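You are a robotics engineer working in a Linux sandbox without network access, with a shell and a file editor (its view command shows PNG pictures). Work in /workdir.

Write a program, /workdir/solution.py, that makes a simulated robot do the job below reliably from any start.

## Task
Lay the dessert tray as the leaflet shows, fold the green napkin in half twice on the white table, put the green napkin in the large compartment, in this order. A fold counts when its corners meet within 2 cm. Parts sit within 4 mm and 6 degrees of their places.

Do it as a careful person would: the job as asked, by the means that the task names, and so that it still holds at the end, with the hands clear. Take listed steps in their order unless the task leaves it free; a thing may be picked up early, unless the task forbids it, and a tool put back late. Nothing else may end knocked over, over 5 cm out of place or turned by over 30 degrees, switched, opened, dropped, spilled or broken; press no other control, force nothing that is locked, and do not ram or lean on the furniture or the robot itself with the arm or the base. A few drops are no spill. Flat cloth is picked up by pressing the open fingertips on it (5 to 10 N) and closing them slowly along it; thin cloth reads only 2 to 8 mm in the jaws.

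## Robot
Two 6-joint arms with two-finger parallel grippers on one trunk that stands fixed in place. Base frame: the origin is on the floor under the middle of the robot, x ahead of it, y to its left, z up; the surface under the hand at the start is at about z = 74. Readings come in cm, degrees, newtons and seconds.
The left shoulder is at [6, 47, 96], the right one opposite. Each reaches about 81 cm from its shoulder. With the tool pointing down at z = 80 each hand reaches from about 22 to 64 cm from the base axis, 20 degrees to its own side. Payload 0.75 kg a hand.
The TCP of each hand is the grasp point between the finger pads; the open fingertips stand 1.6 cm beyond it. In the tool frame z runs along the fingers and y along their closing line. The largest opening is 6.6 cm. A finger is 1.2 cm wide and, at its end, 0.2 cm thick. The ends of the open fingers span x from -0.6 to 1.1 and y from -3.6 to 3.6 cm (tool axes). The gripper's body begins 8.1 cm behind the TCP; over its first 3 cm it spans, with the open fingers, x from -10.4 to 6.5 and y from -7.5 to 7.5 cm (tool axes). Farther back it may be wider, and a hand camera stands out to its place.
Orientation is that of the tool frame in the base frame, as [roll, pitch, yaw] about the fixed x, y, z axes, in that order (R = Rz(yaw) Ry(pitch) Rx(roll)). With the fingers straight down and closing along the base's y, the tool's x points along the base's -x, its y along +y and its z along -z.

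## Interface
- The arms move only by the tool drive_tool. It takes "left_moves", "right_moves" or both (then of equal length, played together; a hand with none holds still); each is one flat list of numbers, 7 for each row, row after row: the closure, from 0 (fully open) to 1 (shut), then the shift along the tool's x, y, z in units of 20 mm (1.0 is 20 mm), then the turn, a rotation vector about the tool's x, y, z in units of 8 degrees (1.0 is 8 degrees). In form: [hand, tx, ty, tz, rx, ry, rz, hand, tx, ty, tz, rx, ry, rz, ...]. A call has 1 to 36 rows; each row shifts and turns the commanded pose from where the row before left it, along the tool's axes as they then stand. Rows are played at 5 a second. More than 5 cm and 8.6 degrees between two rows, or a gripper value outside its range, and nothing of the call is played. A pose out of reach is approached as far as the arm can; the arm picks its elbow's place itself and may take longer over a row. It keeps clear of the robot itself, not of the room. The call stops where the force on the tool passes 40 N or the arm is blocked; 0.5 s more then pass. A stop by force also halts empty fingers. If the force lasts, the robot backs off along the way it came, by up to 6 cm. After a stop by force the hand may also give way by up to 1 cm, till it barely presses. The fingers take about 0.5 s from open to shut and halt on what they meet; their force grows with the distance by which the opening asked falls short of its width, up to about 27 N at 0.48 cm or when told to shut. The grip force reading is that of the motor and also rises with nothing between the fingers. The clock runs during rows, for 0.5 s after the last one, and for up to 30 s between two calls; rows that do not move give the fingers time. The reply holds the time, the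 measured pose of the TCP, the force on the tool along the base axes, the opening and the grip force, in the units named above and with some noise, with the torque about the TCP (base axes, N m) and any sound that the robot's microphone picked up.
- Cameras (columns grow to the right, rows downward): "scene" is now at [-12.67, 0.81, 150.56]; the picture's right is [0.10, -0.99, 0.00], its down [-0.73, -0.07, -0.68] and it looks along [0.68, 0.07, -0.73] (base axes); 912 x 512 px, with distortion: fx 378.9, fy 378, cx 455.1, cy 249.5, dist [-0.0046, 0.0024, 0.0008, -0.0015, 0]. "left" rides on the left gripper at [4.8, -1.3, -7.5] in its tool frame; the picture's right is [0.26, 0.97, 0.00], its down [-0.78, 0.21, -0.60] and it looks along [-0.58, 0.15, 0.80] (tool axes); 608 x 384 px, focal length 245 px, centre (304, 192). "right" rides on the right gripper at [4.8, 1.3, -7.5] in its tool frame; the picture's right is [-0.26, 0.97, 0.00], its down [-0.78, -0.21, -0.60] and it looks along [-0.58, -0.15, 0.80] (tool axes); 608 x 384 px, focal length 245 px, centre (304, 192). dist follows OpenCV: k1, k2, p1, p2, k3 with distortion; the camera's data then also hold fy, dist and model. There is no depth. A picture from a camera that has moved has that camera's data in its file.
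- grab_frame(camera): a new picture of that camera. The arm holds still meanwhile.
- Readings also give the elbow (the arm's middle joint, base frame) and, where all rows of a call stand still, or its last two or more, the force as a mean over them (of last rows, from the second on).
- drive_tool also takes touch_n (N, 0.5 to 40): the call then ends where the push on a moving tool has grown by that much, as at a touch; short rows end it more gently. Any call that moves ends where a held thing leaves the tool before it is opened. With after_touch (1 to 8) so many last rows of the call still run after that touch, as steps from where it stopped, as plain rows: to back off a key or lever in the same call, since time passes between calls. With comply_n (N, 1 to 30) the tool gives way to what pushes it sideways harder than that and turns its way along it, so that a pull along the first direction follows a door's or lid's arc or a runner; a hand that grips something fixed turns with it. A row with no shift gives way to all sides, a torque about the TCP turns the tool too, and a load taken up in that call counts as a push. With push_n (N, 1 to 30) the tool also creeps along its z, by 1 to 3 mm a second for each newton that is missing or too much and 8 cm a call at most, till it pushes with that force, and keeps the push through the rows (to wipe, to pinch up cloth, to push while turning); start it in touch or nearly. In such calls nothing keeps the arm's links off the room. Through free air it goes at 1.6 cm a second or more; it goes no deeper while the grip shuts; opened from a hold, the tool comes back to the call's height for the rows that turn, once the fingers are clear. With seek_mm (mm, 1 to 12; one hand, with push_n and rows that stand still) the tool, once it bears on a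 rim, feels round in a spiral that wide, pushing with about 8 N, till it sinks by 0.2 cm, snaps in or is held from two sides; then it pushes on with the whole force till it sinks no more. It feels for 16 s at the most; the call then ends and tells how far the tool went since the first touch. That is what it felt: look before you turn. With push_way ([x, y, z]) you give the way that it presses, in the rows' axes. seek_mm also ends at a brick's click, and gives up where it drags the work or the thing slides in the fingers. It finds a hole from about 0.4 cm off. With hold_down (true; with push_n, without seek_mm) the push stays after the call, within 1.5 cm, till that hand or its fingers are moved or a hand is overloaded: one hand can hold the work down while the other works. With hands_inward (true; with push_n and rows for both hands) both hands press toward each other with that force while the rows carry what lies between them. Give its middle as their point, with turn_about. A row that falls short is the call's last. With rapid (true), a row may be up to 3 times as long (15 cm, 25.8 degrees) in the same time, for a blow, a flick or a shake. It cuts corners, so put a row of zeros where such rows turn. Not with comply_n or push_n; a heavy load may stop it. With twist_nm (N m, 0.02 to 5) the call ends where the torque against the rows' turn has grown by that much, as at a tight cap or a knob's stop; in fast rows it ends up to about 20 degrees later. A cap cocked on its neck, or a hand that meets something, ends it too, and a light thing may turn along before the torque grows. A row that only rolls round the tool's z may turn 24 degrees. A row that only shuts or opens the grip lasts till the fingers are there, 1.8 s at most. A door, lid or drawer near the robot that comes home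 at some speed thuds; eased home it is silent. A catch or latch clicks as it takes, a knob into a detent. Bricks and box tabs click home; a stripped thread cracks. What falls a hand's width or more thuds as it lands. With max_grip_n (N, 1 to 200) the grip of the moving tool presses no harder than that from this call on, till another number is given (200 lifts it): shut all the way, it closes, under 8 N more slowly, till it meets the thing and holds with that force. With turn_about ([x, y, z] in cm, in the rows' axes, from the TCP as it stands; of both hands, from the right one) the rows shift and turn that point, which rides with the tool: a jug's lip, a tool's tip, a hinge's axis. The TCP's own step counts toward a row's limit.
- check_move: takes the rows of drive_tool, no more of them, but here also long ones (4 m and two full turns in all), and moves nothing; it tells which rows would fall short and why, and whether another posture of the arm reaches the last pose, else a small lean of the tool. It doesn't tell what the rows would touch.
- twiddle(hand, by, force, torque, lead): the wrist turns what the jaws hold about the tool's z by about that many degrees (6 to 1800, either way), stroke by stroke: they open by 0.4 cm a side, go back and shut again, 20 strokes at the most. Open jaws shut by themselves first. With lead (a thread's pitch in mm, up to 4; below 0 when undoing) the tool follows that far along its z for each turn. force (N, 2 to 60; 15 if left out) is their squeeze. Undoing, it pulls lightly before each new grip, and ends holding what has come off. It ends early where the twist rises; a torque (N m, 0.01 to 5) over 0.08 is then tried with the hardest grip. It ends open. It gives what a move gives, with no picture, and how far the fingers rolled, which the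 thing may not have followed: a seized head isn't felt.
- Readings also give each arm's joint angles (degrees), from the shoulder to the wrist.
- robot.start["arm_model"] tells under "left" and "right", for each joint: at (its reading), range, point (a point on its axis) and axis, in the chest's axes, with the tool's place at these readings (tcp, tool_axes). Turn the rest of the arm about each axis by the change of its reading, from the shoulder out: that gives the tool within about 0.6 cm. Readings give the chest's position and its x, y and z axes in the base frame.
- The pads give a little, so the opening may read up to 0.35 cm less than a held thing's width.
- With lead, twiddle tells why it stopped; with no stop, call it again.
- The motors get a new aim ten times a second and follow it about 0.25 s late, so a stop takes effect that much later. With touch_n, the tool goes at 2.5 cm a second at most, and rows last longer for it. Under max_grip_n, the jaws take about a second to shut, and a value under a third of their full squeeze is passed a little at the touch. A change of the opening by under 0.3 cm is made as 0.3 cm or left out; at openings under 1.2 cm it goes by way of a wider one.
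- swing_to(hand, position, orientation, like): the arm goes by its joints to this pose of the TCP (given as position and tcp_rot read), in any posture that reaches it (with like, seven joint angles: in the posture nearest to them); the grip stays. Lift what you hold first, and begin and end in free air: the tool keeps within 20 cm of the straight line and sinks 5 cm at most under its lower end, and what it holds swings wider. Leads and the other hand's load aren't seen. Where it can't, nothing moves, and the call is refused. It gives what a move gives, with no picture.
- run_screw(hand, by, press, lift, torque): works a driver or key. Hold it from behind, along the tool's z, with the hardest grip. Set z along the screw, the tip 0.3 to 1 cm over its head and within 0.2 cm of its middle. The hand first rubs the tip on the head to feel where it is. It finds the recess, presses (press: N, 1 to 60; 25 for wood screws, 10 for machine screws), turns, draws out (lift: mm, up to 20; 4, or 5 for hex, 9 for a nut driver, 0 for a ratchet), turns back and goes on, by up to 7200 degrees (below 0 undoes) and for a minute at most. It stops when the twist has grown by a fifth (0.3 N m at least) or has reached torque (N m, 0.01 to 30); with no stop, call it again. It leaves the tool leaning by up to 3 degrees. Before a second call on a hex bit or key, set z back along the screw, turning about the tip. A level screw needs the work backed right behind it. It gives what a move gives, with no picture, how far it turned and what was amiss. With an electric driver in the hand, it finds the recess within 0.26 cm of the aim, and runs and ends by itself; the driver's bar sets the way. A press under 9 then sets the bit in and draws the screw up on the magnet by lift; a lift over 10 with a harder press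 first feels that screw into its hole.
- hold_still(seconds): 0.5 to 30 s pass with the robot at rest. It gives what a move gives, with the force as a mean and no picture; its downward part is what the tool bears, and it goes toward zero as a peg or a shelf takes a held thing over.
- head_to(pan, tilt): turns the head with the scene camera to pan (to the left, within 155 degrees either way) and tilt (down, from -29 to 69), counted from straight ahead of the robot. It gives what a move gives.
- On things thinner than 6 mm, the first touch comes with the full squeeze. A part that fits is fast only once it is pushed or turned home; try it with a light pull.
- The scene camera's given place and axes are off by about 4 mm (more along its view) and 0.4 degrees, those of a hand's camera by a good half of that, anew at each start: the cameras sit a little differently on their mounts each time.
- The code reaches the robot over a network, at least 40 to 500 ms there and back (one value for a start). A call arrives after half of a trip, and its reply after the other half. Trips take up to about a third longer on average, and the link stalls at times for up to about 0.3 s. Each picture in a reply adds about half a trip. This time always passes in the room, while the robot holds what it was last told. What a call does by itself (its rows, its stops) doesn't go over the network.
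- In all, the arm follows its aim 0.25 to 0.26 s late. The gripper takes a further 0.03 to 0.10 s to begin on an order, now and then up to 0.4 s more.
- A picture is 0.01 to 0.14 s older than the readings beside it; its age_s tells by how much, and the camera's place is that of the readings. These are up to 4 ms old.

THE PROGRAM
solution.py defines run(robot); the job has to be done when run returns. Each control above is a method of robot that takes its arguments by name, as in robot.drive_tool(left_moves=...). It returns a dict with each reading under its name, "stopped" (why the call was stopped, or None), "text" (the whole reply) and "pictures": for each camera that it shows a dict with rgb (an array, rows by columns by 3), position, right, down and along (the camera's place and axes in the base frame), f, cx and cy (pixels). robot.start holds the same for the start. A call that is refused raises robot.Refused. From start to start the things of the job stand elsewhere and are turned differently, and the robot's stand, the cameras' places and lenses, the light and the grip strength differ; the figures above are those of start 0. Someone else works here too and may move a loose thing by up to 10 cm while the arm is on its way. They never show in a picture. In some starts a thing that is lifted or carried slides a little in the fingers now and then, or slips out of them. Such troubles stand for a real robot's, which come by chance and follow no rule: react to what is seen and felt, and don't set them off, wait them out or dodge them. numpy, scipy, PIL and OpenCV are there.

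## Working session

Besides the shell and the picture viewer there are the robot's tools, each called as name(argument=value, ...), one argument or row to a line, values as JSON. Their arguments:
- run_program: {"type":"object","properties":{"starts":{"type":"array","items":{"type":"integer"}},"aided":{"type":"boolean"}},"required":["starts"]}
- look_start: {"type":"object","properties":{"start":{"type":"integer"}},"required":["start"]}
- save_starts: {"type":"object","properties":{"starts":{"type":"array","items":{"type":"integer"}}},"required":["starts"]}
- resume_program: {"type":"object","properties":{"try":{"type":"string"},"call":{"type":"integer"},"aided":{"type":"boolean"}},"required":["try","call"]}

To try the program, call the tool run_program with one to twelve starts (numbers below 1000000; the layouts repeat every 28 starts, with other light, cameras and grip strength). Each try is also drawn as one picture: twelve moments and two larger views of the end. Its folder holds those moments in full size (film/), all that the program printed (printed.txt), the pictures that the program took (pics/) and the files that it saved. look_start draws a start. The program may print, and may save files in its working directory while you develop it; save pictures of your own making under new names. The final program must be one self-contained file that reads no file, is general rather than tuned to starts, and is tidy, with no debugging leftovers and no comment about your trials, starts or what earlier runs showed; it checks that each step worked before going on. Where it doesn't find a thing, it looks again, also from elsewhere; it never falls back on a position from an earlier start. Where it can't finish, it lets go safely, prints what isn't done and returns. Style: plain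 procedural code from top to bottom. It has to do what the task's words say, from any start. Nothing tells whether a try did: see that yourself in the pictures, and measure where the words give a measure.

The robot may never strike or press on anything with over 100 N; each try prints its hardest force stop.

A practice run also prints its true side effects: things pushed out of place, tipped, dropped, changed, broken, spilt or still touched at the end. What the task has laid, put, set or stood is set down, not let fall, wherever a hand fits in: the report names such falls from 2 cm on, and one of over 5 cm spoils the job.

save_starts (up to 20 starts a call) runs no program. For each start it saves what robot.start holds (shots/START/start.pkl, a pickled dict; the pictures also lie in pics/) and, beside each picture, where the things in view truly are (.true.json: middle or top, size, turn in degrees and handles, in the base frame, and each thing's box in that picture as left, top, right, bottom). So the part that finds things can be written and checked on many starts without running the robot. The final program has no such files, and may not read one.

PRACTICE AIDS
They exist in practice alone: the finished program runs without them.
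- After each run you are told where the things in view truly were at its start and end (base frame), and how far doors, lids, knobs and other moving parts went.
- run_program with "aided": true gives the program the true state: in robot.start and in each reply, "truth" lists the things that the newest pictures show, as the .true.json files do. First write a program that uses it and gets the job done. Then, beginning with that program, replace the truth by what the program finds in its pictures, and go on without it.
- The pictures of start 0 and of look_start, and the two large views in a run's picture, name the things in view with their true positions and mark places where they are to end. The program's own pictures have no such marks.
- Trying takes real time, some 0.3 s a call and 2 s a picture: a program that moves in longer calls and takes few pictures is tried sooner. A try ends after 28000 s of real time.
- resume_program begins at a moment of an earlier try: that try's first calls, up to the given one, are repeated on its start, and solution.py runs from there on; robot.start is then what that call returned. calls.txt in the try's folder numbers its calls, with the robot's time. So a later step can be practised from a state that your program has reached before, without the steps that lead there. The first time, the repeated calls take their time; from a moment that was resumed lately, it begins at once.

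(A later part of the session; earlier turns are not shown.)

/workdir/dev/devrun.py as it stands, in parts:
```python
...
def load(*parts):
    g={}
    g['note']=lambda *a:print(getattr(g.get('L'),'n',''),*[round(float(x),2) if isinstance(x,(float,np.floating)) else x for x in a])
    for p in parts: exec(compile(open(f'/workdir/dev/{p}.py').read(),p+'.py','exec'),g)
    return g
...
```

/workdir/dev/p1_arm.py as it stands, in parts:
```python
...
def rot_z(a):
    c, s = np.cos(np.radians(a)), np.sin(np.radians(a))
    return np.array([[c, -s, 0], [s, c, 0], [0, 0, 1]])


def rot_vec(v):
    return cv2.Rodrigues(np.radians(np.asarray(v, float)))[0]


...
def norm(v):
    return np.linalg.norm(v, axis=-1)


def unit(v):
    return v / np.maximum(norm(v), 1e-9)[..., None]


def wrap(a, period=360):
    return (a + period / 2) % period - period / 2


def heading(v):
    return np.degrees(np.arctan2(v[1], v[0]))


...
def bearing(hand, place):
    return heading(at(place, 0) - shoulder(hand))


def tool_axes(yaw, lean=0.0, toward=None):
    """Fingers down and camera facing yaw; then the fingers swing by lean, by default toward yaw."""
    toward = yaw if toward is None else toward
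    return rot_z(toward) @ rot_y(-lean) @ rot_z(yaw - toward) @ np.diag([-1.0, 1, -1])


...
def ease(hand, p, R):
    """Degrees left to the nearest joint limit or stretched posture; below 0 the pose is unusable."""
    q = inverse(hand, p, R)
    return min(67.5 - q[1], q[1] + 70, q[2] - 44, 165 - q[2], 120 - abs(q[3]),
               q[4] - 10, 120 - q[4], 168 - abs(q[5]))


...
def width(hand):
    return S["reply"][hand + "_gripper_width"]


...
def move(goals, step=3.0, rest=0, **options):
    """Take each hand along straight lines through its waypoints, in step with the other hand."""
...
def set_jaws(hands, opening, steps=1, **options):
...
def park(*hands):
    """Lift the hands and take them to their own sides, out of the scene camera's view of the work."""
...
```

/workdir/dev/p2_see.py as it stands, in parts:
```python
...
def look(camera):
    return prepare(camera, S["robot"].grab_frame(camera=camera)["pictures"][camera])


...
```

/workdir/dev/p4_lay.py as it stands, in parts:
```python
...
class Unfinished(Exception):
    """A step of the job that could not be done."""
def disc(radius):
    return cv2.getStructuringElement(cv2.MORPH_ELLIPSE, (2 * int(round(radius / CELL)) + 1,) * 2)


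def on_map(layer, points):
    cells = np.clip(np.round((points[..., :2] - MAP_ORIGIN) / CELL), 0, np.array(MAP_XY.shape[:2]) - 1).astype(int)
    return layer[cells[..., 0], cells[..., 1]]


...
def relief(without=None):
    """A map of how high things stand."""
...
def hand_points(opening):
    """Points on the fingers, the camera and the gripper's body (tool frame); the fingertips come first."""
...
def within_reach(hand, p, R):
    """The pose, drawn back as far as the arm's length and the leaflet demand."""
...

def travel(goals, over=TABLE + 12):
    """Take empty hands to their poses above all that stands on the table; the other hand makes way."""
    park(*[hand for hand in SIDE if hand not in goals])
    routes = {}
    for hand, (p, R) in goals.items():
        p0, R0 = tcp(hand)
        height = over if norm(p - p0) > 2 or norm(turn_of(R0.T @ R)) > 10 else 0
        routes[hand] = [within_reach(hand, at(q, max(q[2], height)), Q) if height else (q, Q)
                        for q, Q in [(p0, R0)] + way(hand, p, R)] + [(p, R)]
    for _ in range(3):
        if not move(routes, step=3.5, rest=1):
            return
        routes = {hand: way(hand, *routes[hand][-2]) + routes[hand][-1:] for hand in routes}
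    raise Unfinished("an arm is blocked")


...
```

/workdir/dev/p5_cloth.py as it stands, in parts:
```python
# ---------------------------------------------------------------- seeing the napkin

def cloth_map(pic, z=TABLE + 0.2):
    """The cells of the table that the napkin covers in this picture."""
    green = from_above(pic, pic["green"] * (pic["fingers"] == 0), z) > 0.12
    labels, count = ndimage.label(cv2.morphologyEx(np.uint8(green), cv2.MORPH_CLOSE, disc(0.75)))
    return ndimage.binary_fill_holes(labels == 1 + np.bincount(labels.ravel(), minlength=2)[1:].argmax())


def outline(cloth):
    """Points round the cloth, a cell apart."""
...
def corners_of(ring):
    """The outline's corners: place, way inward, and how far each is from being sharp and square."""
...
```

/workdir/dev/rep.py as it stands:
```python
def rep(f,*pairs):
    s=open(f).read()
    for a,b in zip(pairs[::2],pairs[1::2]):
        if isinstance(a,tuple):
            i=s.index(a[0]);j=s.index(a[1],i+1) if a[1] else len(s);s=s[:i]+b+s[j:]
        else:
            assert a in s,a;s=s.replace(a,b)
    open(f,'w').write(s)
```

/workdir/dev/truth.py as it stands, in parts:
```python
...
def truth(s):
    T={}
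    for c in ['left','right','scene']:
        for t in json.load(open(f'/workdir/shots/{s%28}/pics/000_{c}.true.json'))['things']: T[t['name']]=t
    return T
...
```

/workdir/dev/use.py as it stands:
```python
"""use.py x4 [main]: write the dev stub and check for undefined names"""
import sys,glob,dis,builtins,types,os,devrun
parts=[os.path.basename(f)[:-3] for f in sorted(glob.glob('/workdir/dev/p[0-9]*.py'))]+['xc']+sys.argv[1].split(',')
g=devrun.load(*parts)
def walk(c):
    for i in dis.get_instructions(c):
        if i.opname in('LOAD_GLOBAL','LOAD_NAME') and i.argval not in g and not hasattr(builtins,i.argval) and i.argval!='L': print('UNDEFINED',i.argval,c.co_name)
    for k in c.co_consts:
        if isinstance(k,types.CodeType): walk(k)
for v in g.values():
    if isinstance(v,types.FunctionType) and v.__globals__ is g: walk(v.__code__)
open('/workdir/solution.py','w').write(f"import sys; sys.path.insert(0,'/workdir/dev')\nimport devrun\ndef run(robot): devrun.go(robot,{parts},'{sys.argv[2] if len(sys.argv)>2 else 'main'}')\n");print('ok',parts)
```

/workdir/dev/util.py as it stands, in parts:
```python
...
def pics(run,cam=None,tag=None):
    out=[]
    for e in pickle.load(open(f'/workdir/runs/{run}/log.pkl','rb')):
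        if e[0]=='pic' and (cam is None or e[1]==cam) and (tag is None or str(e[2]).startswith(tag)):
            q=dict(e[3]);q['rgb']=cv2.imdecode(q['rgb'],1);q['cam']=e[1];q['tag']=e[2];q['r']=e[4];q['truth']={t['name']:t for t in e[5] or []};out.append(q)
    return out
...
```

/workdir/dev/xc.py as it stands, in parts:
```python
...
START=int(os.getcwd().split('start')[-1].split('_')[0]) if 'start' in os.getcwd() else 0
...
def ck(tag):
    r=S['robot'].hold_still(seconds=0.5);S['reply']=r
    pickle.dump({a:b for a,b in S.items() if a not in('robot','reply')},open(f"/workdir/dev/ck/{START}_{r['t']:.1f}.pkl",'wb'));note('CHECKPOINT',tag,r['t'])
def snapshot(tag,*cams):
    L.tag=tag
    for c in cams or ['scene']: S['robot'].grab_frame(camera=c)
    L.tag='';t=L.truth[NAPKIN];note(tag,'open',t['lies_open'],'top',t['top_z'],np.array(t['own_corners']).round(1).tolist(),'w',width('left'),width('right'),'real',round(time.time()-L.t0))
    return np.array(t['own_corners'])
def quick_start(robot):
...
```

View /workdir/dev/a.png

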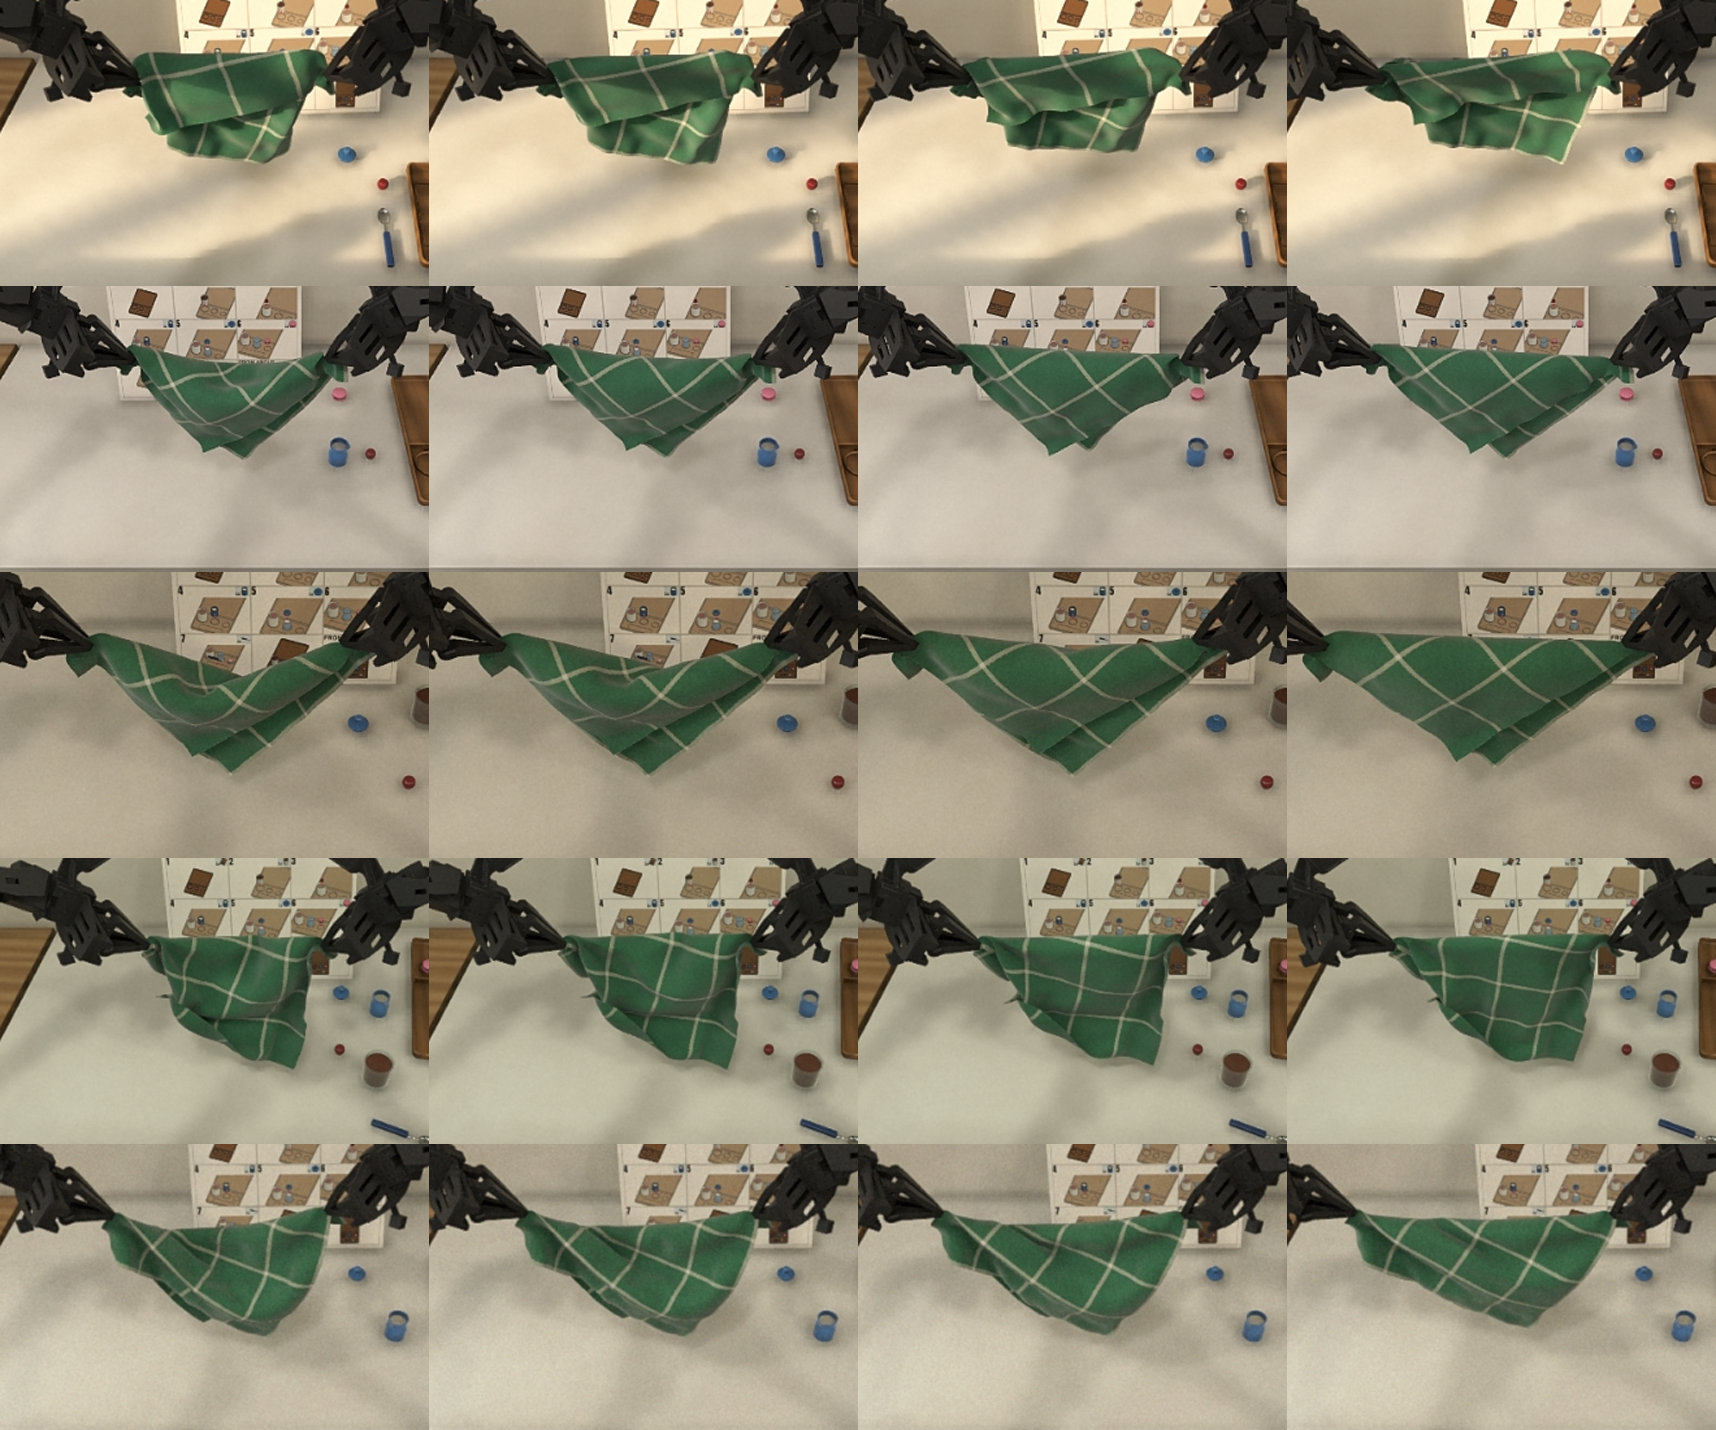

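```bash
cd /workdir/dev
cat >> p5_cloth.py <<'E'


def square(corner):
    return abs(corner["angle"] - 90) < 20 and corner["blunt"] < 0.9


def strays(ring, a, b):
    """How far the outline is, at the most, from the line between two places."""
    return max(norm(ring - point).min() for point in np.linspace(a, b, 24)[1:-1])


def free_edges(ring):
    """The pairs of the napkin's own corners between which a whole edge lies straight, the right hand's first."""
    edges = []
    for a, b in itertools.permutations([corner for corner in corners_of(ring) if square(corner)], 2):
        run = b["place"] - a["place"]
        if (abs(norm(run) - SIZE + 1) < 2 and strays(ring, a["place"], b["place"]) < 2
                and abs(wrap(heading(run) - heading(a["inward"]) - 45)) < 20
                and abs(wrap(heading(run) - heading(b["inward"]) - 135)) < 20):
            edges.append({"right": a, "left": b})
    return sorted(edges, key=lambda edge: edge["right"]["place"][1] - edge["left"]["place"][1])


# ---------------------------------------------------------------- handling cloth

def fingertips(hand):
    p, R = tcp(hand)
    return p + R @ TIPS


def holds_cloth(*hands):
    return all(S["closure"][hand] == 1 and width(hand) > 0.05 for hand in hands)


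def hand_pose(hand, place, yaw, level_tips=False, opening=0.0):
    """The cost and the pose of the most upright hand whose fingertips are at that place."""
    options = []
    for lean in (0, 10, -10, 20, -20, 30, -30, 40, 48, 56):
        R = tool_axes(yaw, lean, None if level_tips else bearing(hand, place))
        p = place - R @ TIPS + 0.47 * abs(R[2, 0]) * UP
        body, spare = p + hand_points(opening)[12:] @ R.T, ease(hand, p, R)
        blocked = spare < 0 or (body[:, 2] < on_map(S["relief"], body)).any()
        options.append(((lean / 30) ** 2 + 4 * np.exp(-spare / 10) + 1000 * blocked, (p, R)))
    return min(options, key=lambda option: option[0])


def plan_pinch(hand, cloth, corner, turns=(0, 15, -15, 30, -30, 45, -45, 180, 150, -150)):
    """The cost, spot and yaw of the pinch nearest to a corner that has both fingertips well on the cloth."""
    depth = CELL * ndimage.distance_transform_edt(cloth)
    spots = MAP_XY[(norm(MAP_XY - corner["place"]) < 9) & (depth > MARGIN)]
    plans = [(1000, None, None)]
    for turn in turns:
        yaw = heading(corner["inward"]) + turn
        tip = PINCH / 2 * rot_z(yaw)[:2, 1]
        good = spots[np.minimum(on_map(depth, spots + tip), on_map(depth, spots - tip)) > MARGIN]
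        if len(good):
            spot = good[norm(good - corner["place"]).argmin()]
            cost = hand_pose(hand, at(spot, TABLE), yaw, True, OPENING)[0]
            plans.append((cost + norm(spot - corner["place"]) / 2 + min(abs(turn) / 45, 2), spot, yaw))
    return min(plans, key=lambda plan: plan[0])


def pinch(hand, spot, yaw, corner=None):
    """Press the open fingertips on the cloth and close them along it; tells whether it is held."""
    p, R = hand_pose(hand, at(spot, TABLE), yaw, True, OPENING)[1]
    S["closure"][hand] = 0.0
    travel({hand: within_reach(hand, p + 7 * UP - 2 * R[:, 2], R)}, alone=False)
    L.tag='above';pic=look(hand);L.tag=''
    S["closure"][hand] = 1 - PINCH / OPENING
    move({hand: [(p + 0.8 * UP, R)]}, step=1.5, rest=1)
    f0=S['reply'][hand+'_force'][2]
    move({hand: [(p - PRESS * UP, R)]}, step=0.5, rest=1)
    f1=S['reply'][hand+'_force'][2]
    L.tag='pressed';pic=look(hand);L.tag=''
    if set_jaws([hand], 0, 4):
        set_jaws([hand], 0)
    S["pinched"][hand] = fingertips(hand)
    move({hand: [(tcp(hand)[0] + (2 + PRESS) * UP, R)]}, step=1.0, rest=1)
    note("PINCH", hand, "yaw", yaw, "lean", np.degrees(np.arcsin(-R[2, 0])), "f", f1 - f0, S["pinched"][hand] - at(spot, TABLE), "w", width(hand))
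    return holds_cloth(hand)


def take_corner(hand, cloth, corner, **choice):
    cost, spot, yaw = plan_pinch(hand, cloth, corner, **choice)
    if cost >= 1000:
        return False
    S["twist"][hand] = wrap(yaw - heading(corner["inward"]))
    return pinch(hand, spot, yaw, corner)


def let_go(*hands):
    set_jaws(hands, PINCH, 3)
    move({hand: [(tcp(hand)[0] + 5 * UP - 2 * tcp(hand)[1][:, 2], tcp(hand)[1])] for hand in hands}, step=1.5)


def guide(stops, step=2.0, rest=1):
    """Take the fingertips through places; each stop gives a hand's place and yaw. Tells whether the cloth is kept."""
    routes = {hand: [hand_pose(hand, *stop[hand])[1] for stop in stops] for hand in stops[0]}
    move({hand: way(hand, *route[0]) + route[1:] for hand, route in routes.items()}, step, rest)
    return holds_cloth(*routes)


def find_lane():
    """The y at which the right hand can work on the napkin clear of the tray."""
    S["relief"] = cv2.dilate(relief(without=NAPKIN), disc(1.5))
    rows = (MAP_XY[:, 0, 0] > S["edge"] + 2) & (MAP_XY[:, 0, 0] < S["edge"] + 30)
    taken = (S["relief"][rows] > TABLE).any(0) & (MAP_XY[0, :, 1] < 0)
    return max(MAP_XY[0, taken, 1].max(initial=-99) + 6.5, -10.0)


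def trail():
    """Let the napkin hang from the left hand, then draw it out along the table, so that a corner trails."""
    start, out = np.array([S["edge"] + 7, S["lane"] + 2]), rot_z(68)[:2, 0]
    yaw = -100 + S["twist"]["left"]
    return (guide([{"left": (at(fingertips("left"), TABLE + 16), heading(-tcp("left")[1][:, 0]))}], 3.5, 0)
            and guide([{"left": (at(start + 6 * out, TABLE + 42), yaw)}], 3.5, 3)
            and guide([{"left": (at(start + far * out, TABLE + z), yaw)} for far, z in ((0, 39), (17, 22), (35, 3), (38, 1))], 2.5))


def abreast(x, z, span):
    """A stop with both hands side by side, x beyond the table's edge and z above it."""
    return {hand: (np.array([S["edge"] + x, S["lane"] + span * (hand == "left"), TABLE + z]),
                   -45 * SIDE[hand] + S["twist"][hand]) for hand in SIDE}


def hang_and_lay(span, ending):
    """Lift the napkin with both hands, hold it taut and lay it down away from the robot."""
    lifted = {hand: (at(fingertips(hand), TABLE + 16), heading(-tcp(hand)[1][:, 0])) for hand in SIDE}
    ok = guide([lifted], 3.0, 0) and guide([abreast(8, 31, span)], 3.0, 3)
    snapshot('hang')
    return ok and guide([abreast(x, z, span) for x, z in [(2, 30), (2, 26)] + ending])


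def spread_out():
    """Open the napkin till one whole edge lies free toward the robot; returns its map and that edge."""
    newest = None
    for _ in range(16):
        held = [hand for hand in SIDE if holds_cloth(hand)]
        park(*[hand for hand in SIDE if hand not in held])
        L.tag='state';cloth = cloth_map(look("scene"));L.tag=''
        ring = outline(cloth)
        corners = [corner for corner in corners_of(ring)
                   if all(norm(corner["place"] - fingertips(hand)[:2]) > 12 for hand in held)]
        edges = [edge for edge in free_edges(ring) if all(plan_pinch(hand, cloth, edge[hand])[0] < 1000 for hand in SIDE)]
        note("STATE", held, len(edges), L.truth[NAPKIN]['lies_open'], [(c['place'].round().tolist(), int(c['angle'])) for c in corners])
        if edges:
            if not held:
                return cloth, edges[0]
            let_go(*held)
        elif not held:
            tips = corners + [{"place": p, "inward": unit(ring.mean(0) - p)} for p in ring[::20]]
            tip = min(tips, key=lambda tip: plan_pinch("left", cloth, tip)[0] - norm(tip["place"] - ring.mean(0)))
            if take_corner("left", cloth, tip):
                trail()
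            newest = "left"
        else:
            newest = newest if len(held) == 2 else held[0]
            hand, anchor = "left" if newest == "right" else "right", fingertips(newest)[:2]

            def cost(corner):
                far = norm(corner["place"] - anchor)
                fit = abs(far - 27) / 2 + strays(ring, corner["place"], (corner["place"] + anchor) / 2) if len(held) == 2 else -far / 2
                return fit + abs(corner["angle"] - 90) / 10 + 2 * corner["blunt"] + plan_pinch(hand, cloth, corner)[0] / 2

            corner = min(corners, key=cost, default=None)
            if corner is None or cost(corner) > 100:
                let_go(*held)
                continue
            if hand in held:
                let_go(hand)
            if take_corner(hand, cloth, corner):
                newest = hand
                span = norm(fingertips("left") - fingertips("right"))
                span = span + 3 if len(held) == 1 else span - 1
                hang_and_lay(span, [(14, 16), (26, 5), (27, 1.5)])
    raise Unfinished("the napkin could not be spread out")
E
python - <<'E'
from rep import rep
rep('p5_cloth.py','''# ---------------------------------------------------------------- seeing the napkin
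''','''# ---------------------------------------------------------------- seeing the napkin

SIZE = 30.0                                     # of the napkin
TIPS = np.array([0.38, 0.0, TIP])               # the middle of the fingertips (tool frame)
PINCH = 5.4                                     # opening from which cloth is pinched up
MARGIN = 1.0                                    # of cloth round each fingertip
PRESS = 0.25                                    # aiming so far under the table presses with 5 to 10 N

''')
rep('p4_lay.py','def travel(goals, over=TABLE + 12):','def travel(goals, over=TABLE + 12, alone=True):','if hand not in goals])','if alone and hand not in goals])')
E
cat > x6.py <<'E'
def rect(cloth):
    m,s,a=cv2.minAreaRect(MAP_XY[cloth].astype(np.float32));k=round(a/90);return np.array(m),np.array(s[::-1] if k%2 else s),a-90*k
def gaps(tag):
    park(*SIDE);C=snapshot(tag);note('GAPS',tag,np.array([norm(C[i]-C[j]) for i,j in((0,1),(1,2),(2,3),(3,0),(0,2),(1,3))]).round(1));ck(tag)
def main(robot):
    quick_start(robot);S.update(pinched={},twist={});S['lane']=max(find_lane(),-5);note('lane',S['lane'])
    V=VARIANT[START]
    for attempt in range(3):
        cloth,edge=spread_out();ck('spread')
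        ey=unit(edge['left']['place']-edge['right']['place']);ex=np.array([ey[1],-ey[0]]);F=np.column_stack([ex,ey])
        if V[0] in 'bc':
            for h in SIDE: edge[h]['inward']=unit(ex-SIDE[h]*ey)
            ok=all(take_corner(h,cloth,edge[h],turns=[45*SIDE[h]*(V[0]=='b')]) for h in ('right','left'))
        else:
            S['twist']={h:-45*SIDE[h] for h in SIDE}
            ok=all(pinch(h,edge[h]['place']+14.8*ex-SIDE[h]*1.8*ey,heading(-SIDE[h]*ey)) for h in ('right','left'))
        if ok: break
        let_go(*SIDE)
    off={h:(S['pinched'][h][:2]-edge[h]['place'])@F for h in SIDE};span=norm(S['pinched']['left']-S['pinched']['right']);note('off',off,span)
    if V[0] in 'bc':
        span-=3.5 if V[0]=='b' else 1.5
        hang_and_lay(span,[(14,16),(25,7)])
        L.tag='laid';ring=outline(cloth_map(look('scene')));L.tag=''
        cs=corners_of(ring);near={h:min(cs,key=lambda c:c['place']@[1,-SIDE[h]])['place'] for h in SIDE};note('near',near)
        ey=unit(near['left']-near['right']);ex=np.array([ey[1],-ey[0]]);F=np.column_stack([ex,ey]);mid=(near['left']+near['right'])/2
        def stop(x,z,sp): return {h:(at(mid+F@[off[h][0]+x,SIDE[h]*sp/2],TABLE+z),heading(ex)-45*SIDE[h]+S['twist'][h]) for h in SIDE}
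        guide([stop(12,10,span),stop(5,6,span),stop(0,2,span)],1.5);guide([stop(0,0.3,span)],.5)
        snapshot('down','scene','left','right');let_go(*SIDE)
    else:
        lifted = {hand: (at(fingertips(hand), TABLE + 18), heading(-tcp(hand)[1][:, 0])) for hand in SIDE}
        guide([lifted],2.5,0);guide([abreast(4,19,span+.5)],2,4);snapshot('hang')
        guide([abreast(x,z,span+.5) for x,z in((4,14),(12,7),(19,1.5),(20,.8))],1.5)
        snapshot('down','scene','left','right');let_go(*SIDE)
    gaps('fold1')
    m,s,a=rect(cloth_map(look('scene')));note('rect',m,s,a);F=rot_z(a)[:2,:2]
    def stop(x,y,z,yaw): return {'left':(at(m+F@[x,y],TABLE+z),a+yaw)}
    if V[1]=='A':
        y=s[1]/2-2
        pinch('left',m+F@[-1,y],a-90);snapshot('lift','scene','left')
        guide([stop(-1,y*.6,7,-90),stop(-1,0,11,-90)],1.5);snapshot('lift')
        guide([stop(-1,-y*.6,7,-90),stop(-1,-y,1.5,-90)],1.5)
    else:
        pinch('left',m+F@[-1,0],a);snapshot('lift','scene','left')
        guide([stop(-1,0,17,0)],1.5,3);snapshot('lift')
        guide([stop(-1,-12,17,0),stop(-1,-12,14,0),stop(-1,-4,7,0),stop(-1,3,2,0),stop(-1,4,1.2,0)],1.5)
    snapshot('down2','scene','left');let_go('left');gaps('fold2')
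VARIANT={2:'bA',3:'cA',10:'mA',12:'bB',19:'cB',23:'mB',27:'mA',13:'cA'}
E
python use.py x6; cat > mock.py <<'E'
"""mock.py start run: dry run of the stub with kinematic arms and canned pictures"""
from off import *
import sys,os,itertools
from scipy.spatial.transform import Rotation
s=int(sys.argv[1]);P=pics(sys.argv[2]);seq=[int(a) for a in sys.argv[3:]]
class Mock:
    Refused=RuntimeError
    def __init__(m):
        m.start=pickle.load(open(f'/workdir/shots/{s}/start.pkl','rb'));m.start['truth']=list(truth(s).values());m.r={k:v for k,v in m.start.items() if k!='pictures'};m.r['stopped']=None;m.k=0
    def drive_tool(m,**k):
        for h in SIDE:
            if h+'_moves' not in k: continue
            p=np.array(m.r[h+'_position']);R=Rotation.from_euler('xyz',m.r[h+'_tcp_rot'],degrees=True).as_matrix();rows=np.reshape(k[h+'_moves'],(-1,7));worst=99
            for row in rows: p=p+R@row[1:4]*2;R=R@rot_vec(row[4:]*8);worst=min(worst,ease(h,p,R))
            if worst<-6: print('  mock: ease',h,round(worst),p)
            m.r={**m.r,h+'_position':list(p),h+'_tcp_rot':list(Rotation.from_matrix(R).as_euler('xyz',degrees=True)),h+'_gripper_width':max(6.6*(1-row[0]),.2),'t':m.r['t']+len(rows)/5+.5}
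        return m.r
    def head_to(m,**k): return m.r
    def hold_still(m,**k): return m.r
    def grab_frame(m,camera):
        c=[p for p in P if p['cam']==camera]
        if camera=='scene': p=min(c,key=lambda p:abs(p['n']-seq[min(m.k,len(seq)-1)]));m.k+=1
        else: p=c[-1]
        return {**m.r,'pictures':{camera:p}}
os.makedirs(f'/tmp/m_start{s}',exist_ok=True);os.chdir(f'/tmp/m_start{s}');g={};exec(open('/workdir/solution.py').read(),g);g['run'](Mock());print(open('out.txt').read())
E
python mock.py 12 017_start12 1 25 36 76 2>&1 | cut -c1-170 | head -30
```

```text
ok ['p1_arm', 'p2_see', 'p3_parts', 'p4_lay', 'p5_cloth', 'xc', 'x6']
in spread_out
    raise Unfinished("the napkin could not be spread out")
Unfinished: the napkin could not be spread out

21 cleared 54.9 0.34
21 lane -5
  mock: ease right -32 [ 26.66 -67.72 101.36]
23 STATE [] 0 0.22 [([38.0, 19.0], 106), ([42.0, 12.0], 88), ([53.0, 35.0], 93)]
30 PINCH left yaw -106.28 lean -0.0 f 0.0 [ 0.35 -0.43  0.04] w 0.2
34 STATE ['left'] 0 0.22 [([31.0, 4.0], 98), ([47.0, 11.0], 100), ([26.0, 14.0], 133)]
41 PINCH right yaw 68.51 lean 20.0 f 0.0 [-0.5  -0.26 -0.49] w 0.2
44 hang open 0.22 top 81.5 [[51.2, 16.8, 74.1], [44.4, 11.3, 74.3], [41.4, 16.1, 74.1], [56.3, 30.2, 74.1]] w 0.2 0.2 real 2
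46 STATE ['left', 'right'] 0 0.22 [([25.0, -10.0], 60), ([47.0, 9.0], 125), ([47.0, 13.0], 125), ([34.0, 26.0], 146), ([26.0, 31.0], 56)]
55 PINCH left yaw -156.38 lean -10.0 f 0.0 [-0.19 -0.15 -0.19] w 0.2
58 hang open 0.22 top 81.5 [[51.2, 16.8, 74.1], [44.4, 11.3, 74.3], [41.4, 16.1, 74.1], [56.3, 30.2, 74.1]] w 0.2 0.2 real 2
60 STATE ['left', 'right'] 0 0.22 [([25.0, -10.0], 60), ([34.0, 26.0], 146), ([26.0, 31.0], 56)]
69 PINCH right yaw 103.81 lean 10.0 f 0.0 [0.31 0.4  0.12] w 0.2
72 hang open 0.22 top 81.5 [[51.2, 16.8, 74.1], [44.4, 11.3, 74.3], [41.4, 16.1, 74.1], [56.3, 30.2, 74.1]] w 0.2 0.2 real 3
74 STATE ['left', 'right'] 0 0.22 [([25.0, -10.0], 60), ([47.0, 9.0], 125), ([34.0, 26.0], 146), ([26.0, 31.0], 56)]
83 PINCH left yaw 58.81 lean -10.0 f 0.0 [-0.02  0.05 -0.2 ] w 0.2
86 hang open 0.22 top 81.5 [[51.2, 16.8, 74.1], [44.4, 11.3, 74.3], [41.4, 16.1, 74.1], [56.3, 30.2, 74.1]] w 0.2 0.2 real 3
88 STATE ['left', 'right'] 0 0.22 [([25.0, -10.0], 60), ([34.0, 26.0], 146), ([26.0, 31.0], 56)]
97 PINCH right yaw 103.81 lean 10.0 f 0.0 [0.31 0.4  0.12] w 0.2
100 hang open 0.22 top 81.5 [[51.2, 16.8, 74.1], [44.4, 11.3, 74.3], [41.4, 16.1, 74.1], [56.3, 30.2, 74.1]] w 0.2 0.2 real 4
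102 STATE ['left', 'right'] 0 0.22 [([25.0, -10.0], 60), ([47.0, 9.0], 125), ([34.0, 26.0], 146), ([26.0, 31.0], 56)]
111 PINCH left yaw 58.81 lean -10.0 f 0.0 [-0.02  0.05 -0.2 ] w 0.2
114 hang open 0.22 top 81.5 [[51.2, 16.8, 74.1], [44.4, 11.3, 74.3], [41.4, 16.1, 74.1], [56.3, 30.2, 74.1]] w 0.2 0.2 real 4
116 STATE ['left', 'right'] 0 0.22 [([25.0, -10.0], 60), ([34.0, 26.0], 146), ([26.0, 31.0], 56)]
125 PINCH right yaw 103.81 lean 10.0 f 0.0 [0.31 0.4  0.12] w 0.2
128 hang open 0.22 top 81.5 [[51.2, 16.8, 74.1], [44.4, 11.3, 74.3], [41.4, 16.1, 74.1], [56.3, 30.2, 74.1]] w 0.2 0.2 real 5
```

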